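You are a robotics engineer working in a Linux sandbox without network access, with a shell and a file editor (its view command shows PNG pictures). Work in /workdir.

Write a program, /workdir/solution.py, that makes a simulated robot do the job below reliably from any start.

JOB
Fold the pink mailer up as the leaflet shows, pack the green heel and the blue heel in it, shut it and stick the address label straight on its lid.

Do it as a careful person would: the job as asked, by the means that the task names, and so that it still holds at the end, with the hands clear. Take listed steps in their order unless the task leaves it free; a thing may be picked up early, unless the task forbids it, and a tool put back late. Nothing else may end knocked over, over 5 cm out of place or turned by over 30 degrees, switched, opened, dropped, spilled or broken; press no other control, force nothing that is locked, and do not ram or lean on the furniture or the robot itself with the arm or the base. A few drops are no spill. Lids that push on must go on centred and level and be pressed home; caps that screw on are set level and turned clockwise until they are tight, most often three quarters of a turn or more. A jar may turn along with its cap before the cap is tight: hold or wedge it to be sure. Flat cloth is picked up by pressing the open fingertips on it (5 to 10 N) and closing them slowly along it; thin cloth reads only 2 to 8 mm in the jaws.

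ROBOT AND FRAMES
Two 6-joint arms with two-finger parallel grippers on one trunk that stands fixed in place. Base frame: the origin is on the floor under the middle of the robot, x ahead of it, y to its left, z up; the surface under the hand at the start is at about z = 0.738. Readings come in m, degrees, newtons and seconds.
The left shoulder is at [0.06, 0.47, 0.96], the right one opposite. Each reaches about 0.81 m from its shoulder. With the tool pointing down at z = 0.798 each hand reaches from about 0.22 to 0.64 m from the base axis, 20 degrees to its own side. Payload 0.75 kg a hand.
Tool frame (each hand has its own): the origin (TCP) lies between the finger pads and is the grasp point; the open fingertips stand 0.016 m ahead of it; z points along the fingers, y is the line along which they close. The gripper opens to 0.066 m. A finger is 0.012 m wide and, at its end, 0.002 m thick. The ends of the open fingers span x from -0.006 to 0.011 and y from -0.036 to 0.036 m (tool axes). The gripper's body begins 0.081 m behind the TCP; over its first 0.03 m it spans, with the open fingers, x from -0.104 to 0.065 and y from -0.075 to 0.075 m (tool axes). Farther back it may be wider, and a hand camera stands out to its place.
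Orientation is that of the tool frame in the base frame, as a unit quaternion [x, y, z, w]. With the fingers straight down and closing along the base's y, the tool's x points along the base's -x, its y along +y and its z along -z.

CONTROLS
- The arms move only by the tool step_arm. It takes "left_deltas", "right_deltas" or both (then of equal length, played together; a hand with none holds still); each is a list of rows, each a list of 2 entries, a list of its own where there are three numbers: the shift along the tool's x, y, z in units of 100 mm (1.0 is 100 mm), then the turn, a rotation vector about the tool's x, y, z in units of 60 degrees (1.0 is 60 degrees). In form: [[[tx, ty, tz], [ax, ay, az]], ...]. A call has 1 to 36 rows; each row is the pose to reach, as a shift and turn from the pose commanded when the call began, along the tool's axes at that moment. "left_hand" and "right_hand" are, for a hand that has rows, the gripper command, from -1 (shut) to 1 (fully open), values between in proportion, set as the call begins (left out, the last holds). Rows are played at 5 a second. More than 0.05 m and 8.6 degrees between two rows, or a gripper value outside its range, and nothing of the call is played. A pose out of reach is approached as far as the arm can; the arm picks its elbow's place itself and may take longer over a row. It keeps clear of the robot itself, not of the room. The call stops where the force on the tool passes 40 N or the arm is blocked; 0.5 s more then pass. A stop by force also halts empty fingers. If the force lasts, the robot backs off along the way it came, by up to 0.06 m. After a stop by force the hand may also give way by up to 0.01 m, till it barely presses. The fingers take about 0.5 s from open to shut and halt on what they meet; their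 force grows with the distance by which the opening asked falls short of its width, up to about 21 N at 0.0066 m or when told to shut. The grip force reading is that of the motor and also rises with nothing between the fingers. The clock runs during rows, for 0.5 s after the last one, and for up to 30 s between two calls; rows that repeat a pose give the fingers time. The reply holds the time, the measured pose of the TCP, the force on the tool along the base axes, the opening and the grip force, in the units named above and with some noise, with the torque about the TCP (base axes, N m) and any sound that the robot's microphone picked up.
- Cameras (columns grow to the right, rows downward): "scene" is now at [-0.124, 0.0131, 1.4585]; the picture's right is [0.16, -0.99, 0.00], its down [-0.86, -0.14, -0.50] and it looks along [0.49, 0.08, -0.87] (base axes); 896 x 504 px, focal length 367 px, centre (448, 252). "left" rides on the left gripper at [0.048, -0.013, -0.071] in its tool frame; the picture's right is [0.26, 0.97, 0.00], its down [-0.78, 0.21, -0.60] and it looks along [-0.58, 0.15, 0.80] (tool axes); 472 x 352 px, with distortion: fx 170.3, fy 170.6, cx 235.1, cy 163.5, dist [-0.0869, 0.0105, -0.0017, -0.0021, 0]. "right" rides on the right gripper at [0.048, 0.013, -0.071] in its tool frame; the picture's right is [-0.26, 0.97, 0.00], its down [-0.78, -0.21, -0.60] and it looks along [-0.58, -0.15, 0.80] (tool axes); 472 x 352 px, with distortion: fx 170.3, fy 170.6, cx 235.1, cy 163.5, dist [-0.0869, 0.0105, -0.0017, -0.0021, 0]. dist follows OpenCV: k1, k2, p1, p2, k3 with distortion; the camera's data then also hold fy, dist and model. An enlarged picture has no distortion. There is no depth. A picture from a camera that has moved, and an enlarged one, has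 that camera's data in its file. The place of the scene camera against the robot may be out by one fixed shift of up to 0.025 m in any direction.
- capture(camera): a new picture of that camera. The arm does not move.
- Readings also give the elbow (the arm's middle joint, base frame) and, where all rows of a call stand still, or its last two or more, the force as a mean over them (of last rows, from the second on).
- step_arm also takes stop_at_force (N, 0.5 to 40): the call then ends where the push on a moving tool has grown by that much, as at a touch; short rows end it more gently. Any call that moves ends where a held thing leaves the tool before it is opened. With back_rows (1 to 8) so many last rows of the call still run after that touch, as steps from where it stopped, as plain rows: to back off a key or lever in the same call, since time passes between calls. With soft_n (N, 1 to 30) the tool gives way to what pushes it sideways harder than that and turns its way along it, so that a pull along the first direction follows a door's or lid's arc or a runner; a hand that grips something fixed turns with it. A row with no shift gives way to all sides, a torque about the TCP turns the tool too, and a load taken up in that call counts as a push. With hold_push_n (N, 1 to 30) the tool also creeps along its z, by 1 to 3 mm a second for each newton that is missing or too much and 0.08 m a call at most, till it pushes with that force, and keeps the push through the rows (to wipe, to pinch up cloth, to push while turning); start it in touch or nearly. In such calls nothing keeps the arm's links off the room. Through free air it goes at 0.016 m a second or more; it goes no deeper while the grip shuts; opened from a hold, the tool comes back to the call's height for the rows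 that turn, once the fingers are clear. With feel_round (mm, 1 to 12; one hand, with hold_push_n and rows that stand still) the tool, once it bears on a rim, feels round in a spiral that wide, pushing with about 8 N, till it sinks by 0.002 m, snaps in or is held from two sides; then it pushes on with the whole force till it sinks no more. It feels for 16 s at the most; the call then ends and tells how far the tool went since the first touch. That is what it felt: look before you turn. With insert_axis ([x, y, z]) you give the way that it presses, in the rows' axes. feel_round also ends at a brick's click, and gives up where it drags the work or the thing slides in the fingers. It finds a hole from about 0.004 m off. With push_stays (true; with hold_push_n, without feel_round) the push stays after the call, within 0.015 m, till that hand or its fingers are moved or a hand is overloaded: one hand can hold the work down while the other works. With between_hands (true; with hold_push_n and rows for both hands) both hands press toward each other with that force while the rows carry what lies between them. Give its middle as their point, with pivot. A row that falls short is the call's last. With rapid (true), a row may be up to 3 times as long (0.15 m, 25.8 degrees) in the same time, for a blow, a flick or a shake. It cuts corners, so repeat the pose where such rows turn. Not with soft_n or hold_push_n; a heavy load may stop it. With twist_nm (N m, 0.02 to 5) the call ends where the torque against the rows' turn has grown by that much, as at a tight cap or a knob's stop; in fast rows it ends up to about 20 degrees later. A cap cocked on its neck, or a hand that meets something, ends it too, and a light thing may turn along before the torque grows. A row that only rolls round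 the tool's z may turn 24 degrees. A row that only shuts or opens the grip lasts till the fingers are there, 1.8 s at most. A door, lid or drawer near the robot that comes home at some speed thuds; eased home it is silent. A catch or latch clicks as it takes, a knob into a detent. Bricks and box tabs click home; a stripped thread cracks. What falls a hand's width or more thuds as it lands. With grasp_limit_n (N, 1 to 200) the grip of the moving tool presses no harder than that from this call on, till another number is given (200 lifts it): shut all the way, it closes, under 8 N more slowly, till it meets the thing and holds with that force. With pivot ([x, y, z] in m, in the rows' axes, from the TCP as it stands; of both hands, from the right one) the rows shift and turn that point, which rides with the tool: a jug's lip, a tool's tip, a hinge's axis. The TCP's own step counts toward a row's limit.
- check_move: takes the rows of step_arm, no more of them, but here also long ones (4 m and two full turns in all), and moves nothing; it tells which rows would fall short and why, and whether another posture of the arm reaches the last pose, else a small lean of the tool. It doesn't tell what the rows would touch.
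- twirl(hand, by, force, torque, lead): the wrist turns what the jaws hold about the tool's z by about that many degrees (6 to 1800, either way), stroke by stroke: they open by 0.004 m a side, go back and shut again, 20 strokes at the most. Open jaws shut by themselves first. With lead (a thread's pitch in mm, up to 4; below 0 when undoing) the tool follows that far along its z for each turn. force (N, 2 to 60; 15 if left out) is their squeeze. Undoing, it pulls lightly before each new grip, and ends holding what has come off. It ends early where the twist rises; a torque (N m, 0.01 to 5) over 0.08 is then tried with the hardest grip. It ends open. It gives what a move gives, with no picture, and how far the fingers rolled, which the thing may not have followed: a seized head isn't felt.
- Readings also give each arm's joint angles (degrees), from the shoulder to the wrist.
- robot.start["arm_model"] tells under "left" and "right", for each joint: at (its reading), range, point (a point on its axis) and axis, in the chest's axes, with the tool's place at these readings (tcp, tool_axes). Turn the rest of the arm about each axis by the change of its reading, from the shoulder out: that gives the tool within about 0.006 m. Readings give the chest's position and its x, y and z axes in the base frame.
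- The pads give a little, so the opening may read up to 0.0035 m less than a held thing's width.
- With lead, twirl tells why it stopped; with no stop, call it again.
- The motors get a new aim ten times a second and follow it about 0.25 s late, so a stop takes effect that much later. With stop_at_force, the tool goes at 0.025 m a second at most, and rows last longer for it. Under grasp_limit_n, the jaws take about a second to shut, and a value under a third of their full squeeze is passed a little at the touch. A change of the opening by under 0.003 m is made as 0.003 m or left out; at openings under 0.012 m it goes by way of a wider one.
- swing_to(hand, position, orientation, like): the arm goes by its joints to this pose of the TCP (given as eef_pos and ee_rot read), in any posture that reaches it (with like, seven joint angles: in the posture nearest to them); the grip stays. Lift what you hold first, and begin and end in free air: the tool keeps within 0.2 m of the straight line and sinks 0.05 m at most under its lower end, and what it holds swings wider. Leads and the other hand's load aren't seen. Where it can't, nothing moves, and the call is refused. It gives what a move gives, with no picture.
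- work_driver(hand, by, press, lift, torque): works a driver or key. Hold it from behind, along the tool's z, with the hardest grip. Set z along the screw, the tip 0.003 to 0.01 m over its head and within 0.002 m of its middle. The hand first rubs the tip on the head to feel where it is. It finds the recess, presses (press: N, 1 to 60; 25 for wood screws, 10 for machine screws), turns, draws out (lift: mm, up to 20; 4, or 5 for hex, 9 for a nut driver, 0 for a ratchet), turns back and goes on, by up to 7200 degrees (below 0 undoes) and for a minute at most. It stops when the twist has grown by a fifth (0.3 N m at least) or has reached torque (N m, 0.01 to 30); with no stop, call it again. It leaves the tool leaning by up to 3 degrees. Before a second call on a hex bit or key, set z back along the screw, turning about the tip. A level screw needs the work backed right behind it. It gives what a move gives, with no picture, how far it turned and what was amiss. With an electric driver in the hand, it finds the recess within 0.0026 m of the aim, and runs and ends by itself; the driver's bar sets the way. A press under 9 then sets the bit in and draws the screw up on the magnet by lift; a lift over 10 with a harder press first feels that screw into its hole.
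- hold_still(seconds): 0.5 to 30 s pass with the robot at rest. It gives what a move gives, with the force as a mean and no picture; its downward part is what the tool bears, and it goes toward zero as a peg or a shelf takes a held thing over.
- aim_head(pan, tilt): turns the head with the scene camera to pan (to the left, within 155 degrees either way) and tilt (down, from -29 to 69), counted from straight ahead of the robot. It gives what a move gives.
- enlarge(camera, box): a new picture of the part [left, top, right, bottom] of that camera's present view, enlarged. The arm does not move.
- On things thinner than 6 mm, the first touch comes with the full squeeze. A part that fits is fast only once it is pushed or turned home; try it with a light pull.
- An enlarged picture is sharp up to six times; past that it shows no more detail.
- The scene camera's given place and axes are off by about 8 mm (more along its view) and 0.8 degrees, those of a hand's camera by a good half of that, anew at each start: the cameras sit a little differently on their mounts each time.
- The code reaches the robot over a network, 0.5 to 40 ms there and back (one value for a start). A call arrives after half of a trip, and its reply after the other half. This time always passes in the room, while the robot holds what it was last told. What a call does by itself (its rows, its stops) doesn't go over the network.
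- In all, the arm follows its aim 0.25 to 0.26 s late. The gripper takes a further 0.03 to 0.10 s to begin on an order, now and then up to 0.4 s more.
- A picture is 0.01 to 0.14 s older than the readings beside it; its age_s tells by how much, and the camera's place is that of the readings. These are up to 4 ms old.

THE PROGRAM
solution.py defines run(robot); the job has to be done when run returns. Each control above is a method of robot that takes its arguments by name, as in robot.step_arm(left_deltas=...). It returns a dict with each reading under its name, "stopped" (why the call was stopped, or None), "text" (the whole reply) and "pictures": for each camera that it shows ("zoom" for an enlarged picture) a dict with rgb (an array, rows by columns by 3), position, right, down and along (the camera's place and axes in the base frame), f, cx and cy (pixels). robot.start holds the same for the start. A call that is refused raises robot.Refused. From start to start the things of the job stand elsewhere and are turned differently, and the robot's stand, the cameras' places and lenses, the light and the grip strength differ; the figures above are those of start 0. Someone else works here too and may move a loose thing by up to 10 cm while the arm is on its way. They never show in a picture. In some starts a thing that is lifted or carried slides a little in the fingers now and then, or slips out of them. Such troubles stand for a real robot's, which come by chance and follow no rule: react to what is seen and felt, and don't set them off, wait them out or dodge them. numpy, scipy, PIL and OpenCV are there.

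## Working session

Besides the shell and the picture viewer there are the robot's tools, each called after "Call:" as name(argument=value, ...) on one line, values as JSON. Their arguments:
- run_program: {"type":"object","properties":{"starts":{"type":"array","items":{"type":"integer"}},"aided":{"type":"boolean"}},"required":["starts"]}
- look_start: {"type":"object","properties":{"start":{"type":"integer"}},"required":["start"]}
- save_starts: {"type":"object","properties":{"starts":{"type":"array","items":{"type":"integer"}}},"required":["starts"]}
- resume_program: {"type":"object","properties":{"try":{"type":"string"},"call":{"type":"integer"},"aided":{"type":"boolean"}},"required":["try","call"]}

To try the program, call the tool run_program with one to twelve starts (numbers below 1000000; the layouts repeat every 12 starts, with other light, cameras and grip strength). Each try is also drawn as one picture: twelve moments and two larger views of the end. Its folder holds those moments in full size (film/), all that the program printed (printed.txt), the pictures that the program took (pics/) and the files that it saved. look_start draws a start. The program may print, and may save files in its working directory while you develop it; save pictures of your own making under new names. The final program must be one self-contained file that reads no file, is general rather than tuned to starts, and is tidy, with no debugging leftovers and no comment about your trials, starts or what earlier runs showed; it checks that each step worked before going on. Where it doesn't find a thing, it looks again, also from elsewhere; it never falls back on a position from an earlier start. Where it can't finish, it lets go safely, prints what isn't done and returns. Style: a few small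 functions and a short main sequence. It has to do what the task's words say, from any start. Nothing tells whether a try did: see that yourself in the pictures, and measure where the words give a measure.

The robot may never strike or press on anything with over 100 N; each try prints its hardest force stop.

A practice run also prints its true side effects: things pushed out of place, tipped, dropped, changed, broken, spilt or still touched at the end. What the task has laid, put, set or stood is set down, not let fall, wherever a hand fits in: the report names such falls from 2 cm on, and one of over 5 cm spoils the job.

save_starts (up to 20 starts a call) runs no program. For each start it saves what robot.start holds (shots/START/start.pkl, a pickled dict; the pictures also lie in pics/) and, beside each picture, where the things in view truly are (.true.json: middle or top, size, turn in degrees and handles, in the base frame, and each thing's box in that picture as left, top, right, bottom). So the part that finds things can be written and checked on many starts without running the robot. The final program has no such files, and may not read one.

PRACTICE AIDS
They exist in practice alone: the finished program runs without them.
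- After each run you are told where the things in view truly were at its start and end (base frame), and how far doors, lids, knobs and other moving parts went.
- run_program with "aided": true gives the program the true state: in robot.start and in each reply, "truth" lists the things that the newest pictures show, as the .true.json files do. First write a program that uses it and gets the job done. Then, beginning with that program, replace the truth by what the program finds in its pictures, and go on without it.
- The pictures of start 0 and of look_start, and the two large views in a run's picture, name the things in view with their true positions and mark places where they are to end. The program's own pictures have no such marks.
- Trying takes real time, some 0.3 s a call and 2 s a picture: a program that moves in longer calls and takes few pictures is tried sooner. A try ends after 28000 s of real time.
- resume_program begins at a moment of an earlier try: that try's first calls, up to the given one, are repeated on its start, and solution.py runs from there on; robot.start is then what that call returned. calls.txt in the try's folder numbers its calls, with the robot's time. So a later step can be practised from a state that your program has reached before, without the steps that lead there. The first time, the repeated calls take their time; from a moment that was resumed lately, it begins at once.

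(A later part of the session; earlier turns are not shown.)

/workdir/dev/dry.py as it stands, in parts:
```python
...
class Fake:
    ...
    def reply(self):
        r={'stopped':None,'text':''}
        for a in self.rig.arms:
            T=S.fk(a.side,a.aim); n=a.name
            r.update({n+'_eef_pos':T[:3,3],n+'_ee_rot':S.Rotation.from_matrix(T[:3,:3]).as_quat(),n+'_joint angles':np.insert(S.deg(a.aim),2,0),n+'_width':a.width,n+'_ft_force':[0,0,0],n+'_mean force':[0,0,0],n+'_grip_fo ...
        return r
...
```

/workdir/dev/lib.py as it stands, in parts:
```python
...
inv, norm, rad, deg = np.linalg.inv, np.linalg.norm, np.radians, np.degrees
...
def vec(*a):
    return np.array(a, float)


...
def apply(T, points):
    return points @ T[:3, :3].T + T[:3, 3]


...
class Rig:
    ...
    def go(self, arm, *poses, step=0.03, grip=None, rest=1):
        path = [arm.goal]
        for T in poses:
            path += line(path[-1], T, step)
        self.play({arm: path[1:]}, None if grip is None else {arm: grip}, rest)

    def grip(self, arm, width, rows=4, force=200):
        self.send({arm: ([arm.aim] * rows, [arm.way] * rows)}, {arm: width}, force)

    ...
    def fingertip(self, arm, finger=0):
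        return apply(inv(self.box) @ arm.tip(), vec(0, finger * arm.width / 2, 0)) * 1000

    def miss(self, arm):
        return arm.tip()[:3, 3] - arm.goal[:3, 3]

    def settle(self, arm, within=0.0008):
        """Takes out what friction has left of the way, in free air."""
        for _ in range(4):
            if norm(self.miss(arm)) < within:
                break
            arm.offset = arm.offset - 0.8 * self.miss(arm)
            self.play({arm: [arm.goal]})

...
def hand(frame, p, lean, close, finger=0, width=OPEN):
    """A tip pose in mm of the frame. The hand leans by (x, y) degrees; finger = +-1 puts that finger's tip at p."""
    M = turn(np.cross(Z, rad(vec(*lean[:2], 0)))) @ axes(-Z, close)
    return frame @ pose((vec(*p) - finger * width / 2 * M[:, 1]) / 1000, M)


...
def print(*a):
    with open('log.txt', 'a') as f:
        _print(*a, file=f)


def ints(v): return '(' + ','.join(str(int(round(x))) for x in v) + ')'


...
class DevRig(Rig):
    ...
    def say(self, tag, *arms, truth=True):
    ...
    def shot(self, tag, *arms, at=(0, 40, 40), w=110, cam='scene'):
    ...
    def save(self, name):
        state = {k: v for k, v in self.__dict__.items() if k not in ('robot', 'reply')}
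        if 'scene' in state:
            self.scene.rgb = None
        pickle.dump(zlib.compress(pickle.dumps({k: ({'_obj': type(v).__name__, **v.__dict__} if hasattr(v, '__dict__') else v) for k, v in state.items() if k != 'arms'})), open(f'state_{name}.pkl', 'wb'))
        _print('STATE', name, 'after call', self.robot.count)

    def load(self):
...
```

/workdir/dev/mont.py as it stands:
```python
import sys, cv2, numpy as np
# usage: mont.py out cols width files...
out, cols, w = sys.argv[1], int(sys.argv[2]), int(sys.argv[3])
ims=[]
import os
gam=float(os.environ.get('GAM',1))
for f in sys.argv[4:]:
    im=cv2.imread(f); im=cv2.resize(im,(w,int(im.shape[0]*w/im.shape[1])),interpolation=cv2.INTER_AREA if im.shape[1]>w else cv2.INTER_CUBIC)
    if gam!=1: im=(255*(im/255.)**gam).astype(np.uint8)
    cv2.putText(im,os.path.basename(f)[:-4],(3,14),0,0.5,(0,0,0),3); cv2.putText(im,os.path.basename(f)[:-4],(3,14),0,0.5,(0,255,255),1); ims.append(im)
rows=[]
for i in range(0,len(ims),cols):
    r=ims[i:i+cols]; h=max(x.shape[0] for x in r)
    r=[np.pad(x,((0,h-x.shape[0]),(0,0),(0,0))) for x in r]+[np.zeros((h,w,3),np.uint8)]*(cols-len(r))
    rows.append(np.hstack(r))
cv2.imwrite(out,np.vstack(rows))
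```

```bash
cd /workdir/dev && cat p3_see.py d_dev.py x_common.py e24.py build.py show.sh
```

```text
# ---------------------------------------------------------------- pictures

class View:
    """An undistorted picture with its camera's pose."""

    def __init__(self, picture):
        self.rgb = np.asarray(picture['rgb'], np.float32)
        self.f, self.centre = picture['f'], vec(picture['cx'], picture['cy'])
        U, _, V = np.linalg.svd(np.column_stack([picture['right'], picture['down'], picture['along']]))
        self.camera = pose(picture['position'], U @ V)

    def pixels(self, points):
        """Where points given in the camera's frame fall."""
        return points[..., :2] / np.maximum(points[..., 2:], 1e-3) * self.f + self.centre


HALF_OUTLINE = [
    [(13, -114), (85, -114), (85, -112.5), (109, -110.5), (134, -96.3), (134, -60.5), (130, -56.7)],
    [(132, -55.3), (149.2, -55.3), (149.2, -51.5), (214, -48), (214, -39)], [(214, -18), (214, 18)],
    [(214, 39), (214, 48), (149.2, 51.5), (149.2, 55.3), (132, 55.3)],
    [(130, 56.7), (134, 60.5), (134, 96.3), (109, 110.5), (85, 112.5)],
    [(87, 119), (95, 123), (105, 131), (115, 142.5), (128.3, 162), (128.3, 194.5), (77, 213), (77, 220), (72.2, 220),
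     (72.2, 252), (70.5, 260.4), (65.8, 267.6), (58.6, 272.3), (50.2, 274), (0, 274)],
    [(79.3, 17), (79.3, 39), (83.7, 39), (83.7, 17)], [(79.3, -39), (79.3, -17), (83.7, -17), (83.7, -39)]]


def outline():
    """Points along the flat blank's cut edges, and their outward normals."""
    points, normals = [], []
    for chain in HALF_OUTLINE:
        for a, b in zip(np.array(chain), np.array(chain[1:])):
            n, t = int(norm(b - a) / 3), unit(b - a)
            for k in range(n if n > 1 else 0):
                x, y = a + (b - a) * (k + 0.5) / n
                points += [(x, y, 3), (-x, y, 3)]
                normals += [(t[1], -t[0], 0), (-t[1], -t[0], 0)]
    return np.array(points) / 1000, np.array(normals)


def fit_flat(view, T, reaches=(40, 25, 14, 8, 5, 3, 3)):
    """Refines the flat blank's pose T in the camera's frame; also gives the share of edge points that fit."""
    P, N = outline()
    smooth = cv2.GaussianBlur(view.rgb, (0, 0), 1.5)
    light = cv2.GaussianBlur(view.rgb @ np.float32([0.4, 0, 0.6]), (0, 0), 1)
    pink = np.float32((smooth @ vec(1, -2, 1) / (smooth.sum(2) + 30) > 0.05) & (smooth[..., 2] > 90))
    dark = np.float32(smooth.max(2) < 45)
    for reach in reaches:
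        C = apply(T, P)
        u = view.pixels(C)
        t = view.pixels(apply(T, P + 1e-4 * np.cross([0, 0, 1], N))) - u
        n = t[:, ::-1] * (1, -1) / (norm(t, axis=1, keepdims=True) + 1e-12)
        n *= np.sign((n * (view.pixels(apply(T, P + 1e-4 * N)) - u)).sum(1))[:, None]
        s = np.arange(-reach - 4, reach + 4.01, 0.5)
        S = u[:, None] + s[None, :, None] * n[:, None]
        v, pk, dk = (map_coordinates(im, [S[..., 1], S[..., 0]], order=1, mode='nearest') for im in (light, pink, dark))
        G = (v[:, 7:-9] - v[:, 9:-7]) * (pk[:, :-16] > 0.5) * (dk[:, 16:] < 0.5)
        k = np.clip((G * (1 - 0.5 * abs(s[8:-8]) / reach)).argmax(1), 1, G.shape[1] - 2)
        a, b, c = (G[np.arange(len(k)), k + j] for j in (-1, 0, 1))
        found = u + n * (s[8:-8][k] + 0.5 * np.clip(0.5 * (a - c) / np.minimum(a - 2 * b + c, -1e-6), -1, 1))[:, None]
        ok = (C[:, 2] > 0.03) & (u > 5).all(1) & (u < vec(*light.shape[::-1]) - 5).all(1) & (b > 6)
        if ok.sum() < 60:
            return T, 0

        def off(x):
            return ((view.pixels(apply(T @ small(x), P[ok])) - found[ok]) * n[ok]).sum(1)
        fit = least_squares(off, np.zeros(6), loss='cauchy', f_scale=max(0.5, reach / 5), x_scale=[1e-3] * 3 + [1e-2] * 3)
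        T = T @ small(fit.x)
    good = (abs(off(np.zeros(6))) < 1).sum()
    return T, good / max(ok.sum(), 200)


def flat_pose(x, y, yaw, z):
    return pose((x, y, z), rz(yaw))


ERROR_SPREAD = np.r_[rad([0.5, 0.5, 0.6, 2, 1.2, 2.5]), [0.005] * 3, rad([0.3] * 3), [0.005] * 3, rad([0.5] * 3)]


def calibrate(rig, sights, box):
    """Fits both arms' errors and the blank's place to sights: (arm, joints, camera mount, blank in camera)."""
    def unpack(x):
        return {arm: x[4 + 18 * i:22 + 18 * i] * ERROR_SPREAD for i, arm in enumerate(rig.arms)}

    def off(x):
        errors, B, out = unpack(x), flat_pose(*x[:4]), [x[4:] * 0.4]
        for arm, q, mount, seen in sights:
            E = inv(arm.tool(q, errors[arm]) @ small(errors[arm][12:]) @ mount) @ B @ inv(seen)
            out += [E[:3, 3] * 1000, rotvec(E[:3, :3]) * 250]
        return np.concatenate(out)
    start = np.r_[box[:2, 3], np.arctan2(box[1, 0], box[0, 0]), box[2, 3], np.zeros(36)]
    fit = least_squares(off, start, loss='soft_l1', x_scale=np.r_[[0.005] * 4, np.ones(36)])
    for arm, error in unpack(fit.x).items():
        arm.error = error
    return flat_pose(*fit.x[:4]), np.std(fit.fun[36:])


# ---------------------------------------------------------------- DEV
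import pickle, base64, zlib, time
np.set_printoptions(precision=1, suppress=True, linewidth=200)
_print = print


def print(*a):
    with open('log.txt', 'a') as f:
        _print(*a, file=f)


def ints(v): return '(' + ','.join(str(int(round(x))) for x in v) + ')'


NAMES = ['front wall', 'back wall', 'lid', 'tuck flap'] + [s + ' ' + n for s in ('left', 'right') for n in ('front ear', 'back ear', 'outer wall', 'wall top', 'inner wall', 'lid wing')]
SHORT = ['F', 'B', 'L', 'T'] + [s + n for s in 'lr' for n in ('fe', 'be', 'o', 't', 'i', 'w')]


PIV = {'': (0, 0), ' front wall': (0, -54), ' back wall': (0, 54), ' right outer wall': (88.3, 0), ' left outer wall': (-88.3, 0)}
CEN = {' front wall': (0, -84), ' lid': (0, 167.6), ' right outer wall': (118.75, 0), ' left outer wall': (-118.75, 0), ' right inner wall': (185, 0), ' left inner wall': (-185, 0), ' back wall': (0, 84.65)}


def true_box(reply):
    tr = {t['name']: t for t in reply.get('truth') or []}
    if 'pink mailer' not in tr: return None
    m = tr['pink mailer']
    pairs = [(v, tr['pink mailer' + k].get('pivot', m['centre'])[:2]) for k, v in PIV.items() if 'pink mailer' + k in tr]
    pairs += [(v, tr['pink mailer' + k]['centre'][:2]) for k, v in CEN.items() if 'pink mailer' + k in tr and abs(tr['pink mailer' + k]['centre'][2] - m['centre'][2]) < .0015 and abs(tr['pink mailer' + k]['now']) < 2]
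    A, B = np.array(pairs, float).transpose(1, 0, 2)
    x = least_squares(lambda x: np.r_[(A @ rz(x[2])[:2, :2].T + x[:2] - B * 1000).ravel(), deg(x[2]) - m['yaw']], vec(*m['centre'][:2], rad(m['yaw']) / 1000) * 1000).x
    return flat_pose(x[0] / 1000, x[1] / 1000, x[2], m['centre'][2] - 0.0015)


class DevRig(Rig):
    calls = 0
    log = []
    verbose = False

    def trace(self, plans, reply):
        self.log.append(({a.name: (a.q.copy(), a.aim.copy(), a.way.copy(), a.command.copy(), a.offset.copy(), a.force.copy()) for a in plans}))
        for l in reply['text'].split('\n'):
            if not l.startswith(('left_', 'right_', 'chest', 'head', 'clock', 'right joints', 'left joints')):
                print('   !', l[:150])

    def say(self, tag, *arms, truth=True):
        s = tag
        B = inv(self.box)
        for a in arms:
            s += f' | {a.name[0]} {ints(apply(B, a.tip()[:3, 3]) * 1000)} m{ints(B[:3, :3] @ self.miss(a) * 1000)} F{ints(B[:3, :3] @ a.force)} w{a.width * 1000:.1f} g{getattr(a, "squeeze", 0)}'
        if truth:
            tr = {t['name'].replace('pink mailer ', ''): t for t in self.reply.get('truth') or []}
            s += ' | ' + ' '.join(f"{k}{tr[n]['now']:.0f}" for n, k in zip(NAMES, SHORT) if n in tr and abs(tr[n]["now"]) > 1.6 and (k in "LT" or abs(tr[n]["now"] - 90) > 2.6))
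            if 'pink mailer' in tr:
                m = tr['pink mailer']
                if 'lid' not in tr and 'right lid wing' in tr:
                    w = tr['right lid wing']; c = apply(inv(true_box(self.reply)), vec(*w['centre'])) * 1000
                    s += f" L~{deg(np.arctan2(55 - c[1], c[2] - 62.8) - np.arctan2(23.2 * np.sin(rad(w['now'])), 53)):.0f}"
                E = B @ true_box(self.reply)
                s += f" | off {E[0, 3] * 1000:.1f} {E[1, 3] * 1000:.1f} {deg(np.arctan2(E[1, 0], E[0, 0])):.1f}" + (f" t{m['tilt']}" if m['tilt'] else '')
        print(s)

    quiet = ()
    seen_q = []

    def run(self, routes, grips=None, rest=1):
        for a, r in routes.items(): DevRig.seen_q += [(a.name[0], *deg(q)) for q in r]
        super().run(routes, grips, rest)

    def joints_report(self, tag):
        for n in 'lr':
            Q = np.array([q[1:] for q in DevRig.seen_q if q[0] == n])
            if len(Q): print('#', tag, n, 'q3>%.0f |q4|<%.0f q5 %.0f..%.0f q6 %.0f..%.0f q2<%.0f' % (Q[:, 2].min(), abs(Q[:, 3]).max(), Q[:, 4].min(), Q[:, 4].max(), Q[:, 5].min(), Q[:, 5].max(), Q[:, 1].max()))
        DevRig.seen_q = []

    def mark(self, tag, *arms):
        if not tag.startswith(self.quiet): self.say(tag, *arms)

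    def locate(self, tag='look', at=(0, 40, 40), w=130):
        if type(self.robot._r).__name__ == 'Fake': return self.joints_report(tag)
        self.shot(tag, at=at, w=w); retrue(self)

    def shot(self, tag, *arms, at=(0, 40, 40), w=110, cam='scene'):
        if cam == 'scene':
            u = self.scene.pixels(apply(inv(self.scene.camera) @ self.box, vec(*at) / 1000))
            v = self.picture('scene', (u[0] - w, u[1] - w * 9 / 16, u[0] + w, u[1] + w * 9 / 16))
        else:
            v = self.picture(cam)
        DevRig.n = getattr(DevRig, 'n', 0) + 1
        cv2.imwrite(f's{DevRig.n:02d}_{tag.replace(" ", "_")}.jpg', v.rgb[..., ::-1].astype(np.uint8))
        self.say(tag, *arms)
        return v

    def save(self, name):
        state = {k: v for k, v in self.__dict__.items() if k not in ('robot', 'reply')}
        if 'scene' in state:
            self.scene.rgb = None
        pickle.dump(zlib.compress(pickle.dumps({k: ({'_obj': type(v).__name__, **v.__dict__} if hasattr(v, '__dict__') else v) for k, v in state.items() if k != 'arms'})), open(f'state_{name}.pkl', 'wb'))
        _print('STATE', name, 'after call', self.robot.count)

    def load(self):
        for k, v in pickle.loads(zlib.decompress(base64.b64decode(STATE))).items():
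            if isinstance(v, dict) and '_obj' in v:
                o = globals()[v['_obj']].__new__(globals()[v['_obj']])
                o.__dict__.update({a: b for a, b in v.items() if a != '_obj'})
                v = o
            setattr(self, k, v)
        self.arms = (self.left, self.right)
        for a in self.arms:
            a.servo = getattr(a, 'servo', SERVO.copy())
            a.offset = getattr(a, 'offset', np.zeros(3)); a.push = getattr(a, 'push', np.zeros(3))
            a.goal = getattr(a, 'goal', a.tip(a.aim))
        if type(self.robot._r).__name__ == 'Fake':
            self.robot._r.attach(self)


class Counted:
    def __init__(self, robot, count=0):
        self._r, self.count, self.start, self.Refused = robot, count, robot.start, robot.Refused

    def __getattr__(self, k):
        f = getattr(self._r, k)

        def call(**kw):
            self.count += 1
            return f(**kw)
        return call


def at(rig, p, point, close, finger=0, width=0.0):
    """Tip pose in box mm; finger = +-1 puts that finger's tip at p."""
    M = axes(vec(*point), vec(*close))
    return rig.box @ pose(vec(*p) / 1000 - finger * width / 2 * M[:, 1], M)




def guarded(body):
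    def run(robot):
        rig = DevRig(Counted(robot, COUNT))
        if STATE: rig.load()
        try:
            body(rig, *rig.arms)
        except (Failed, robot.Refused) as e:
            print('FAILED', e)
            if type(robot).__name__ == 'Fake': raise
            rig.shot('failed', *rig.arms)
        pickle.dump(rig.log, open('log.pkl', 'wb'))
    return run

def Bv(rig, *v): return rig.box[:3, :3] @ vec(*v)
def tipof(rig, A, finger=0): return apply(inv(rig.box) @ A.tip(), vec(0, finger * A.width / 2, 0)) * 1000
def retrue(rig):
    b = true_box(rig.reply)
    if b is None: print('# no truth'); return
    b[2, 3] = rig.box[2, 3]; rig.box = b
def home(arm):
    return pose((0.30, -0.40 * arm.side, 1.0), axes(vec(0, 0, -1), vec(0, 1, 0)))

def lookflat(rig, A):
    v = rig.picture(A.name)
    cam = A.tool(A.q, A.error) @ small(A.error[12:]) @ inv(fk(A.side, A.q)) @ v.camera
    b = true_box(rig.reply)
    seen, share = fit_flat(v, inv(cam) @ (rig.box if b is None else b))
    T = cam @ seen
    rig.box = flat_pose(*T[:2, 3], np.arctan2(T[1, 0], T[0, 0]), rig.box[2, 3])
    print('look', round(share, 2), T[:3, 3] * 1000, round(deg(np.arctan2(T[1, 0], T[0, 0])), 1))

KEYS = [('front', 0), ('back', 0), ('lid', 0), ('tuck', 0)] + [(k, s) for s in (-1, 1) for k in ('front ear', 'back ear', 'outer', 'top', 'inner', 'wing')]
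def true_angles(rig):
    tr = {t['name'].replace('pink mailer ', ''): t for t in rig.reply.get('truth') or []}
    rig.ang = {**getattr(rig, 'ang', {}), **{k: tr[n]['now'] for n, k in zip(NAMES, KEYS) if n in tr}}
    if 'lid' not in tr and 'right lid wing' in tr and 'pink mailer' in tr:
        w = tr['right lid wing']; c = apply(inv(true_box(rig.reply)), vec(*w['centre'])) * 1000
        rig.ang['lid', 0] = deg(np.arctan2(55 - c[1], c[2] - 62.8) - np.arctan2(23.2 * np.sin(rad(w['now'])), 53))
    return rig.ang
def onpanel(rig, A, finger, name):
    b = true_box(rig.reply)
    if b is None: b = rig.box
    b[2, 3] = rig.box[2, 3]
    return apply(inv(folded(true_angles(rig))[name]), apply(inv(b) @ A.tip(), vec(0, finger * A.width / 2, 0)) * 1000)

@guarded
def run(rig, L, R):
    rig.quiet = ('rolled',)
    stop = [hand(rig.box, (0, y, z), (-35, 24), -Y) for y, z in ((79, 125), (79, 45), (59, 45))]
    tuck_in(rig); rig.say('free', R)
    rig.go(R, hand(rig.box, (6, -30, 125), (25, 0), Y), grip=0)
    rig.go(R, up(R.goal, -45), step=0.008); rig.say('half', R)
    R.push = -16 * Z
    rig.go(R, up(R.goal, -15), step=0.004, rest=3); rig.say('shut', R)
    lift_off(rig, R); rig.say('up', R)
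    rig.go(L, *stop[::-1], aside(rig, L, stop[0]))
    rig.go(R, aside(rig, R, R.goal)); rig.locate('shut'); rig.save('s')
    lab = flat_pose(.428, -.192, rad(-121), .8195)
    box = rig.box; rig.box = lab
    def at(y, z): return hand(lab, (0, y, z), (0, -45), -Y)
    def tell(t):
        rig.shot(t, R, at=(0, -10, 10), w=80); rig.shot(t, cam='right')
        print([{k: v for k, v in t.items() if k not in ('name', 'box')} for t in rig.reply.get('truth', []) if t['name'] == 'address label'])
    rig.travel(R, at(-70, 70), grip=.03)
    rig.go(R, at(-43, 20)); rig.settle(R, .001); rig.go(R, at(-23, 0), step=.006); tell('at'); rig.save('t')
    rig.grip(R, 0); tell('pinched')
    rig.go(R, at(-23, 25), step=.004); tell('peel')
    rig.go(R, at(-30, 90), step=.008); tell('up'); rig.save('u')
    rig.box = box; rig.locate('end')
"""build.py exp.py [run_dir state_name]: concatenates the parts into ../solution.py"""
import sys, glob, base64, pickle, re, os
os.chdir(os.path.dirname(os.path.abspath(__file__)))
src=''.join(open(f).read() for f in sorted(glob.glob('p[0-9]*_*.py'),key=lambda f:f.split('_')[0].ljust(4,'0')))+open('d_dev.py').read()+open('x_common.py').read()
if len(sys.argv)>2:
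    run=sys.argv[2]
    n=re.findall(rf'STATE {sys.argv[3]} after call (\d+)',open(f'../runs/{run}/printed.txt').read())[-1]
    src+=f"\nSTATE={base64.b64encode(pickle.load(open(f'../runs/{run}/state_{sys.argv[3]}.pkl','rb')))!r}\nCOUNT={n}\n"
    print('resume',run,'call',n)
else: src+="\nSTATE=None\nCOUNT=0\n"
open('lib.py','w').write(src)
open('../solution.py','w').write(src+open(sys.argv[1]).read())
#!/bin/bash
# show.sh [cols] [width] [glob]: log and montage of the newest run
cd /workdir; d=runs/$(ls -t runs | head -1); echo $d; cut -c1-230 $d/log.txt 2>/dev/null; grep -A12 Traceback $d/printed.txt | tail -4
rm -f pics/m.png; ls $d/s[0-9]*.jpg >/dev/null 2>&1 && python3 dev/mont.py pics/m.png ${1:-4} ${2:-420} $(ls $d/${3:-s[0-9]*}.jpg)
```

```bash
cd /workdir && cat runs/067_start3/log.txt | cut -c1-900; ls runs/067_start3 runs/067_start3/pics; python3 - <<'E'
import json
for t in json.load(open('shots/3/pics/000_scene.true.json')) if True else []:
    if isinstance(t,dict) and ('label' in t.get('name','') or 'feeder' in t.get('name','')): print(t)
E
cat dev/dry.py; cat dev/clash.py
```

```text
settled | l (-1,62,45) m(-1,3,0) F(1,8,-3) w0.0 g25.2 | r (8,-7,104) m(1,0,0) F(9,-6,3) w49.9 g1.5 | L51 T117 lt87 | off -3.9 3.7 1.9
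close | l (-1,62,45) m(-1,3,0) F(1,7,-2) w0.0 g25.3 | r (8,-10,81) m(1,8,6) F(0,-1,9) w50.8 g3.9 | L64 T120 lt87 | off -4.0 3.8 2.2
free | r (5,-24,137) m(-1,1,2) F(10,-4,0) w49.7 g0.1 | L60 T106 lt87 | off -3.3 0.8 1.2
half | r (4,-32,84) m(-2,-2,4) F(-2,0,5) w0.0 g16.6 | L77 T100 lt87 | off -3.5 1.4 1.3
shut | r (9,-32,62) m(3,-2,-3) F(1,1,18) w0.0 g16.5 | L92 T88 lt87 | off 0.3 1.0 1.9
up | r (5,-31,165) m(-1,-1,0) F(1,0,-4) w0.0 g16.5 | L92 T88 lt87 | off -0.0 1.5 1.6
shut | L92 lt87 | off -0.1 1.7 1.6
at | r (0,-23,-1) m(0,0,-1) F(0,0,1) w29.9 g0.1 | L92 lt87 | off -224.5 -242.6 27.5
at | L92 lt87 | off -224.5 -242.6 27.5
[{'centre': [0.428, -0.192, 0.819], 'size': [0.085, 0.07, 0.0], 'yaw': -121.0, 'tilt': 0, 'foot_top_z': [0.819, 0.82]}]
pinched | r (-1,-20,8) m(-1,3,8) F(6,-4,19) w0.0 g32.0 | L92 lt87 | off -224.5 -242.6 27.5
pinched | L92 lt87 | off -224.5 -242.6 27.5
[{'centre': [0.428, -0.192, 0.827], 'size': [0.085, 0.07, 0.0], 'yaw': -121.0, 'tilt': 0, 'foot_top_z': [0.819, 0.835]}]
peel | r (2,-21,10) m(2,2,-15) F(-5,4,-16) w0.0 g31.6 | L92 lt87 | off -224.5 -242.6 27.5
peel | L92 lt87 | off -224.5 -242.6 27.5
[{'centre': [0.425, -0.194, 0.828], 'size': [0.085, 0.07, 0.0], 'yaw': -119.0, 'tilt': 0, 'foot_top_z': [0.819, 0.837]}]
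   ! stops so far: 1
   ! stopped in row 8 (right hand): the arm was blocked; the commanded pose is now the measured one
FAILED stopped in row 8 (right hand): the arm was blocked; the commanded pose is now the measured one
failed | l (-432,-277,73) m(-2,1,-1) F(0,0,0) w0.0 g25.6 | r (11,-28,21) m(11,2,-69) F(0,-4,-6) w0.0 g32.7 | L92 lt87 | off -224.5 -242.6 27.5
runs/067_start3:
calls.txt
film
film.png
log.pkl
log.txt
pics
printed.txt
s01_shut.jpg
s02_at.jpg
s03_at.jpg
s04_pinched.jpg
s05_pinched.jpg
s06_peel.jpg
s07_peel.jpg
s08_failed.jpg
solution.py
state_s.pkl
state_t.pkl

runs/067_start3/pics:
492_zoom.json
492_zoom.png
496_zoom.json
496_zoom.png
497_zoom.json
497_zoom.png
499_zoom.json
499_zoom.png
500_zoom.json
500_zoom.png
502_zoom.json
502_zoom.png
503_zoom.json
503_zoom.png
505_zoom.json
505_zoom.png
"""Runs solution.py on a kinematic stand-in, to catch reach and coding errors."""
import sys, os, pickle, numpy as np, importlib.util
os.makedirs('/tmp/dry',exist_ok=True); os.chdir('/tmp/dry'); os.system('rm -f /tmp/dry/*')
spec=importlib.util.spec_from_file_location('sol','/workdir/solution.py'); S=importlib.util.module_from_spec(spec); sys.modules['sol']=S; spec.loader.exec_module(S)
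class Fake:
    Refused=ValueError
    start=pickle.load(open('/workdir/shots/3/start.pkl','rb'))
    rows=0
    def attach(self,rig): self.rig=rig
    def reply(self):
        r={'stopped':None,'text':''}
        for a in self.rig.arms:
            T=S.fk(a.side,a.aim); n=a.name
            r.update({n+'_eef_pos':T[:3,3],n+'_ee_rot':S.Rotation.from_matrix(T[:3,:3]).as_quat(),n+'_joint angles':np.insert(S.deg(a.aim),2,0),n+'_width':a.width,n+'_ft_force':[0,0,0],n+'_mean force':[0,0,0],n+'_grip_force':0})
        return r
    def step_arm(self,**k):
        for a in self.rig.arms:
            if a.name+'_hand' in k: a.width=max((k[a.name+'_hand']+1)*.033,.002)
        self.rows+=3+max(len(v) for n,v in k.items() if 'deltas' in n); return self.reply()
    def __getattr__(self,k): return lambda **kw: self.reply()
    def enlarge(self,**k): return {'pictures':{'zoom':self.start['pictures']['scene']},'text':''}
f=Fake(); S.run(f); print('dry ok, s',f.rows/5); os.system("grep -h 'CLASH\\|^#' log.txt 2>/dev/null | head -%s"%(sys.argv[1] if len(sys.argv)>1 else 20))
"""Offline clearance of the gripper from the mailer's panels (mm)."""
from lib import *
from builtins import print
def boxpts(lo,hi,s=5):
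    return np.stack(np.meshgrid(*[np.linspace(a,b,int((b-a)/s)+2) for a,b in zip(lo,hi)]),-1).reshape(-1,3)
def gripper(side,w):
    parts={}
    for f in (1,-1):
        P=[]
        for d in np.r_[0:62:2.,65:98:4]:
            h=4.8+min(d,60)*.364; a=w/2+d*.087; b=w/2+2+min(d,60)*.445
            P.append(boxpts((-h,a,-d),(h,b,-d),3))
        P.append(boxpts((-37,w/2+6,-97),(30,w/2+26,-78)))
        parts[f'f{f:+d}']=np.vstack(P)*(1,f,1)
    r=boxpts((-27,-75,-125),(20,75,-97)); r[:,0]=-3.5+(r[:,0]+3.5)*np.interp(abs(r[:,1]),(30,75),(1.42,.92))
    parts['rail']=r; parts['body']=boxpts((-34,-30,-230),(27,30,-125),8)
    parts['cam']=boxpts((39,side*14.5-11,-106),(62,side*14.5+11,-83))
    parts['block']=np.vstack([boxpts((-108,-22,-140),(-62,22,-105)),boxpts((-62,-10,-150),(-30,10,-125))])
    return parts
def gaps(T,side,w,angles,below=6):
    """T: tip pose in the mailer's frame (m)."""
    out=[]; places=folded(angles)
    for pn,P in gripper(side,w).items():
        P=P@T[:3,:3].T+T[:3,3]*1000
        if P[:,2].min()<below+3: out.append(f'{pn}/floor {P[:,2].min()-3:.0f}')
        for name,(_,_,_,C) in PANELS.items():
            if apply(places[name],C)[:,2].max()<2: continue
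            Q=apply(inv(places[name]),P); C=cv2.convexHull(C[:,:2].astype(np.float32))[:,0].astype(float)
            E=np.roll(C,-1,0)-C; N=E[:,::-1]*(1,-1)/norm(E,axis=1,keepdims=True); N*=np.sign(((C-C.mean(0))*N).sum(1))[:,None]
            inpl=((Q[:,None,:2]-C)*N).sum(2).max(1); d=np.hypot(np.maximum(inpl,0),np.maximum(abs(Q[:,2]-1.5)-1.5,0)); k=d.argmin(); g=d[k]
            h=Q[inpl<0,2]-1.5
            if g<2.5 and len(h) and h.max()>-1.5 and h.min()<1.5:
                g=-min(h.max()+1.5,1.5-h.min(),-inpl[abs(Q[:,2]-1.5)<4].min())
                k=np.flatnonzero(inpl<0)[h.argmax() if h.max()<-h.min() else h.argmin()]
            if g<below: out.append(f"{pn}/{name[0].replace(' ','')}{'l r'[name[1]+1].strip()} {g:.0f}@z{P[k,2]:.0f}")
    return '; '.join(out)
```

```bash
cd /workdir && dev/show.sh 3 600 >/dev/null; echo ok
```

```text
ok
```

View /workdir/pics/m.png

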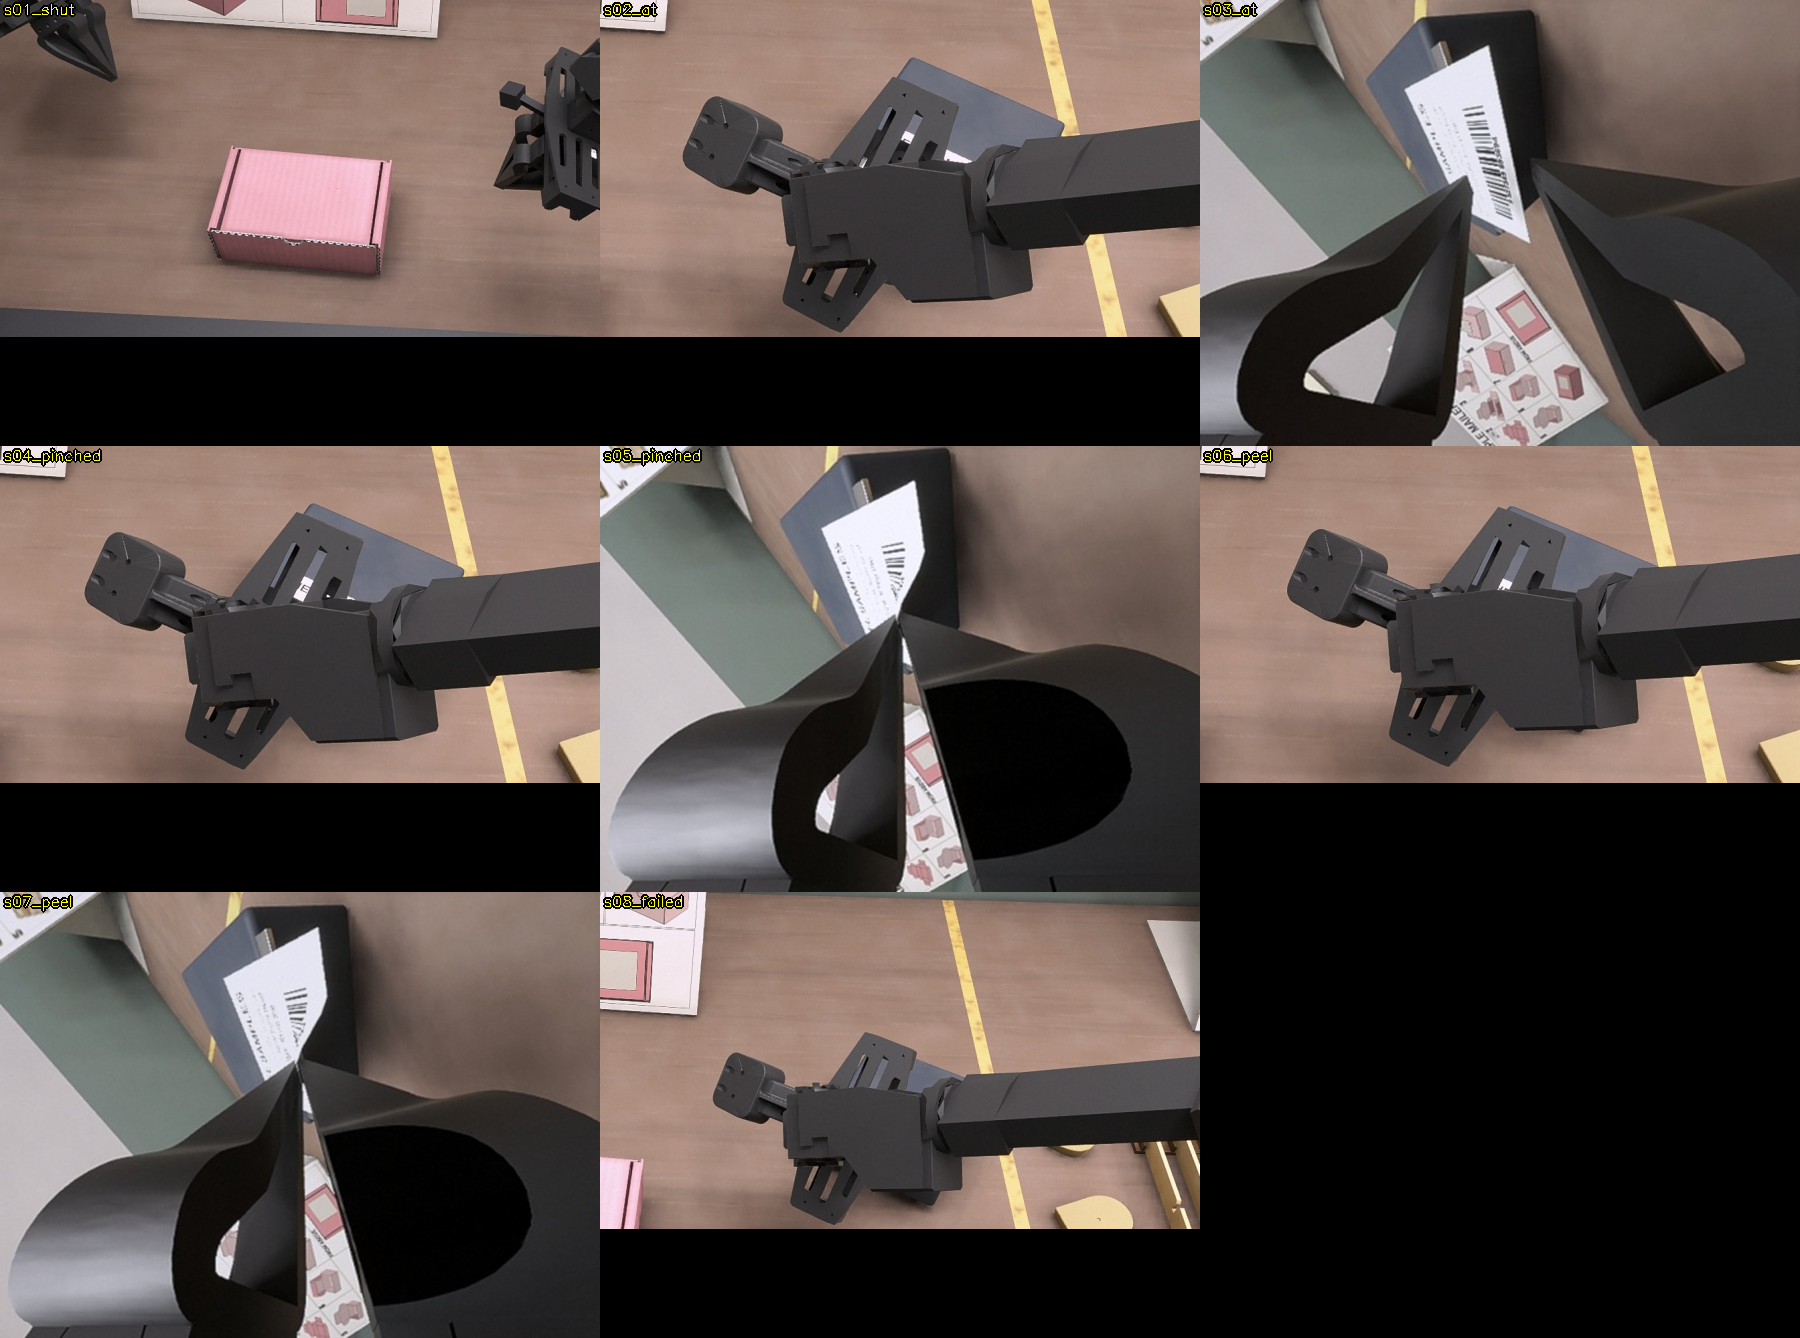

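```bash
cd /workdir && python3 - <<'E'
import cv2,json,numpy as np
a=cv2.imread('runs/067_start3/pics/497_zoom.png'); b=cv2.imread('runs/067_start3/pics/503_zoom.png'); print(a.shape)
h,w=a.shape[:2]
c=np.hstack([x[0:int(h*.6),int(w*.22):int(w*.65)] for x in (a,b)])
c=(255*(c/255.)**.6).astype(np.uint8)
cv2.imwrite('pics/m.png',cv2.resize(c,None,fx=1400/c.shape[1],fy=1400/c.shape[1],interpolation=cv2.INTER_CUBIC))
d=json.load(open('shots/3/pics/000_scene.true.json'))
for t in (d if isinstance(d,list) else d.get('things',[])):
    if 'mailer' not in t['name']: print(t)
E
```

```text
(351, 472, 3)
{'name': 'green heel', 'centre': [0.36, 0.385, 0.753], 'size': [0.055, 0.047, 0.019], 'yaw': -7.0, 'tilt': 0, 'foot_top_z': [0.744, 0.763], 'box': [374, 199, 395, 220]}
{'name': 'blue heel', 'centre': [0.531, 0.244, 0.753], 'size': [0.055, 0.047, 0.019], 'yaw': 15.0, 'tilt': 0, 'foot_top_z': [0.744, 0.763], 'box': [446, 169, 462, 187]}
{'name': 'address label', 'centre': [0.428, -0.192, 0.819], 'size': [0.085, 0.07, 0.0], 'yaw': -121.0, 'tilt': 0, 'foot_top_z': [0.819, 0.82], 'box': [591, 214, 638, 252]}
{'name': 'label feeder', 'centre': [0.469, -0.217, 0.781], 'size': [0.12, 0.118, 0.075], 'yaw': -121.0, 'tilt': 0, 'foot_top_z': [0.744, 0.819], 'box': [583, 197, 660, 264]}
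```

View /workdir/pics/m.png

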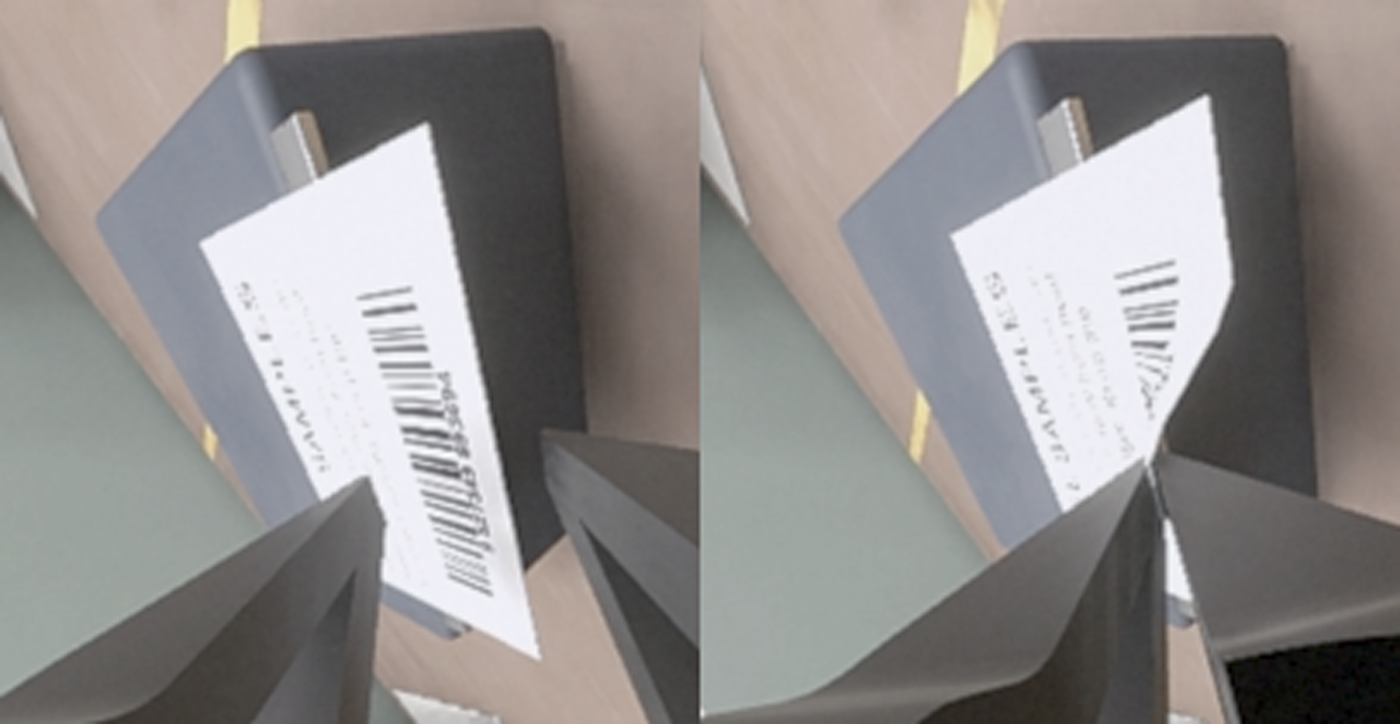

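```bash
cd /workdir/dev
cat > e25.py <<'E'

@guarded
def run(rig, L, R):
    lab = rig.box
    def at(y, z): return hand(lab, (0, y, z), (0, -45), -Y)
    def where():
        for t in rig.reply.get('truth', []):
            if t['name'] == 'address label': print('    label', ints(apply(inv(lab), vec(*t['centre'])) * 1000), t['yaw'], t['tilt'], t['foot_top_z'])
    def tell(t):
        rig.shot(t, cam='right')
    tell('at')
    rig.go(R, at(-19.7, 8.3), step=.004); rig.settle(R, .0005); rig.say('in', R, truth=False)
    rig.grip(R, 0); rig.say('pinched', R, truth=False); where()
    free = True
    for z in (10, 12, 14, 17, 20):
        rig.go(R, at(-19.7, z), step=.002); rig.say(f'z{z}', R, truth=False); where()
        if rig.miss(R)[2] < -.006: free = False; break
    tell('lift')
    if not free:
        rig.go(R, at(-19.7, 8.3))
        for y in (-23, -27, -32, -38):
            rig.go(R, at(y, 8.3), step=.002); rig.say(f'y{y}', R, truth=False); where()
        tell('pull')
    rig.save('u')
E
python3 build.py e25.py 067_start3 t && python3 dry.py
```

```text
resume 067_start3 call 430
STATE u after call 439
dry ok, s 8.6
```

Call:
resume_program(try="067_start3", call=430, aided=true)

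```text
start 3: the program ran to its end; ended at 783 s after 13 calls; force stops 0; side effects: sp label is still touched; picture: runs/068_start3/film.png
truly, at the start (base frame, m): pink mailer middle [0.337, 0.037, 0.745], turned -104.0 degrees; green heel middle [0.36, 0.385, 0.753], turned -7.0 degrees; pink mailer inside top [0.341, 0.036, 0.747], turned -104.0 degrees; blue heel middle [0.531, 0.244, 0.753], turned 15.0 degrees; address label middle [0.428, -0.192, 0.819], turned -121.0 degrees; pink mailer right outer wall middle [0.308, -0.078, 0.745], turned to -0.0 degrees (shut 90.0, open 0.0); pink mailer right back ear middle [0.391, -0.089, 0.745], turned to 0.0 degrees (shut 90.0, open 0.0); pink mailer right wall top middle [0.3, -0.111, 0.745], turned to 0.0 degrees (shut 90.0, open 0.0); pink mailer back wall middle [0.419, 0.016, 0.745], turned to -0.0 degrees (shut 90.0, open 0.0); pink mailer right inner wall middle [0.292, -0.143, 0.745], turned to 0.0 degrees (shut 90.0, open 0.0); pink mailer right front ear middle [0.23, -0.048, 0.745], turned to -0.0 degrees (shut 90.0, open 0.0); pink mailer right lid wing middle [0.476, -0.101, 0.745], turned to 0.0 degrees (shut 90.0, open 0.0); pink mailer front wall middle [0.256, 0.058, 0.745], turned to 0.0 degrees (shut 90.0, open 0.0); pink mailer lid middle [0.5, -0.004, 0.745], turned to -0.0 degrees (shut 90.0, open 0.0); label feeder middle [0.469, -0.217, 0.781], turned -121.0 degrees; pink mailer left back ear middle [0.445, 0.122, 0.745], turned to 0.0 degrees (shut 90.0, open 0.0)
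truly, at the end (base frame, m): address label middle [0.428, -0.192, 0.828], turned -121.0 degrees; label feeder middle [0.469, -0.217, 0.781], turned -121.0 degrees; pink mailer left wall top middle [0.34, 0.211, 0.807], turned to 87.1 degrees (shut 90.0, open 0.0); pink mailer left outer wall middle [0.341, 0.214, 0.776], turned to 89.5 degrees (shut 90.0, open 0.0); pink mailer left inner wall middle [0.34, 0.207, 0.777], turned to 92.3 degrees (shut 90.0, open 0.0); pink mailer right wall top middle [0.331, 0.04, 0.806], turned to 88.3 degrees (shut 90.0, open 0.0); pink mailer right outer wall middle [0.33, 0.037, 0.776], turned to 89.5 degrees (shut 90.0, open 0.0); pink mailer right lid wing middle [0.332, 0.048, 0.782], turned to 89.0 degrees (shut 90.0, open 0.0); pink mailer lid middle [0.336, 0.125, 0.804], turned to 91.5 degrees (shut 90.0, open 0.0); pink mailer back wall middle [0.389, 0.122, 0.776], turned to 91.1 degrees (shut 90.0, open 0.0); large bare heel middle [0.371, -0.399, 0.755], turned -75.0 degrees; small bare heel middle [0.476, -0.399, 0.752], turned -120.0 degrees; pink mailer tuck flap middle [0.284, 0.128, 0.775], turned to 88.1 degrees (shut 90.0, open 0.0); pink mailer front wall middle [0.281, 0.129, 0.775], turned to 89.3 degrees (shut 90.0, open 0.0); medium bare heel middle [0.266, -0.399, 0.753], turned 70.0 degrees; long divider middle [0.381, -0.474, 0.761], turned 0.0 degrees
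truly, parts that move: pink mailer right outer wall turns from 90 (shut) to 0 (open) degrees: -0 at the start, -0 to 89.5 on the way, 89.5 at the end; pink mailer right back ear turns from 90 (shut) to 0 (open) degrees: 0 at the start, 0 to 0 on the way, 0 at the end; pink mailer right wall top turns from 90 (shut) to 0 (open) degrees: 0 at the start, 0 to 88.3 on the way, 88.3 at the end; pink mailer back wall turns from 90 (shut) to 0 (open) degrees: -0 at the start, -0 to 91.2 on the way, 91.1 at the end; pink mailer right inner wall turns from 90 (shut) to 0 (open) degrees: 0 at the start, 0 to 0 on the way, 0 at the end; pink mailer right front ear turns from 90 (shut) to 0 (open) degrees: -0 at the start, -0 to -0 on the way, -0 at the end; pink mailer right lid wing turns from 90 (shut) to 0 (open) degrees: 0 at the start, 0 to 89 on the way, 89 at the end; pink mailer front wall turns from 90 (shut) to 0 (open) degrees: 0 at the start, 0 to 89.9 on the way, 89.3 at the end
STATE u after call 443
```

```bash
cd /workdir && dev/show.sh 3 472
```

```text
runs/068_start3
at | L92 T88 | off -224.5 -242.7 27.5
in | r (0,-20,8) m(0,-1,-1) F(-7,0,-4) w29.9 g0.0
pinched | r (-1,-24,13) m(-1,-4,5) F(-1,-5,4) w0.0 g32.5
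    label (0,0,7) -121.0 0 [0.819, 0.836]
z10 | r (0,-24,13) m(0,-4,3) F(-2,-4,1) w0.0 g32.1
    label (0,0,7) -121.0 0 [0.819, 0.836]
z12 | r (0,-24,13) m(0,-4,1) F(0,-3,-1) w0.0 g31.8
    label (0,0,8) -121.0 0 [0.819, 0.836]
z14 | r (0,-24,13) m(0,-4,-1) F(-3,-1,-3) w0.0 g32.1
    label (0,0,8) -121.0 0 [0.819, 0.836]
z17 | r (0,-23,14) m(0,-3,-3) F(-2,0,-9) w0.0 g32.3
    label (0,0,8) -121.0 0 [0.819, 0.837]
z20 | r (0,-23,14) m(0,-3,-6) F(-2,0,-11) w0.0 g32.4
    label (0,0,8) -121.0 0 [0.819, 0.837]
lift | L92 T88 | off -224.5 -242.7 27.5
```

```bash
cd /workdir/dev && cat > e25.py <<'E'

@guarded
def run(rig, L, R):
    lab = rig.box
    def at(y, z, l=-45): return hand(lab, (0, y, z), (0, l), -Y)
    def where():
        for t in rig.reply.get('truth', []):
            if t['name'] in ('address label', 'label feeder'): print('    ', t['name'], ints(apply(inv(lab), vec(*t['centre'])) * 1000), t['yaw'], t['tilt'], t['foot_top_z'])
    def tell(t):
        rig.shot(t, cam='right')
    tell('at')
    rig.go(R, at(-24, 13))
    for y in (-28, -33, -39, -46):
        rig.go(R, at(y, 13), step=.002); rig.say(f'y{y}', R, truth=False); where()
    tell('pull')
    if rig.fingertip(R)[1] > -35:
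        rig.go(R, at(-24, 13))
        rig.grip(R, .03); rig.say('open', R, truth=False); where(); tell('open')
        rig.go(R, at(-44, 33), step=.003); rig.say('back', R, truth=False); where(); tell('back')
    else:
        rig.go(R, at(-50, 30), step=.003); rig.say('up', R, truth=False); where(); tell('up')
    rig.save('v')
E
python3 build.py e25.py 068_start3 u && python3 dry.py
```

```text
resume 068_start3 call 443
STATE v after call 452
dry ok, s 8.8
```

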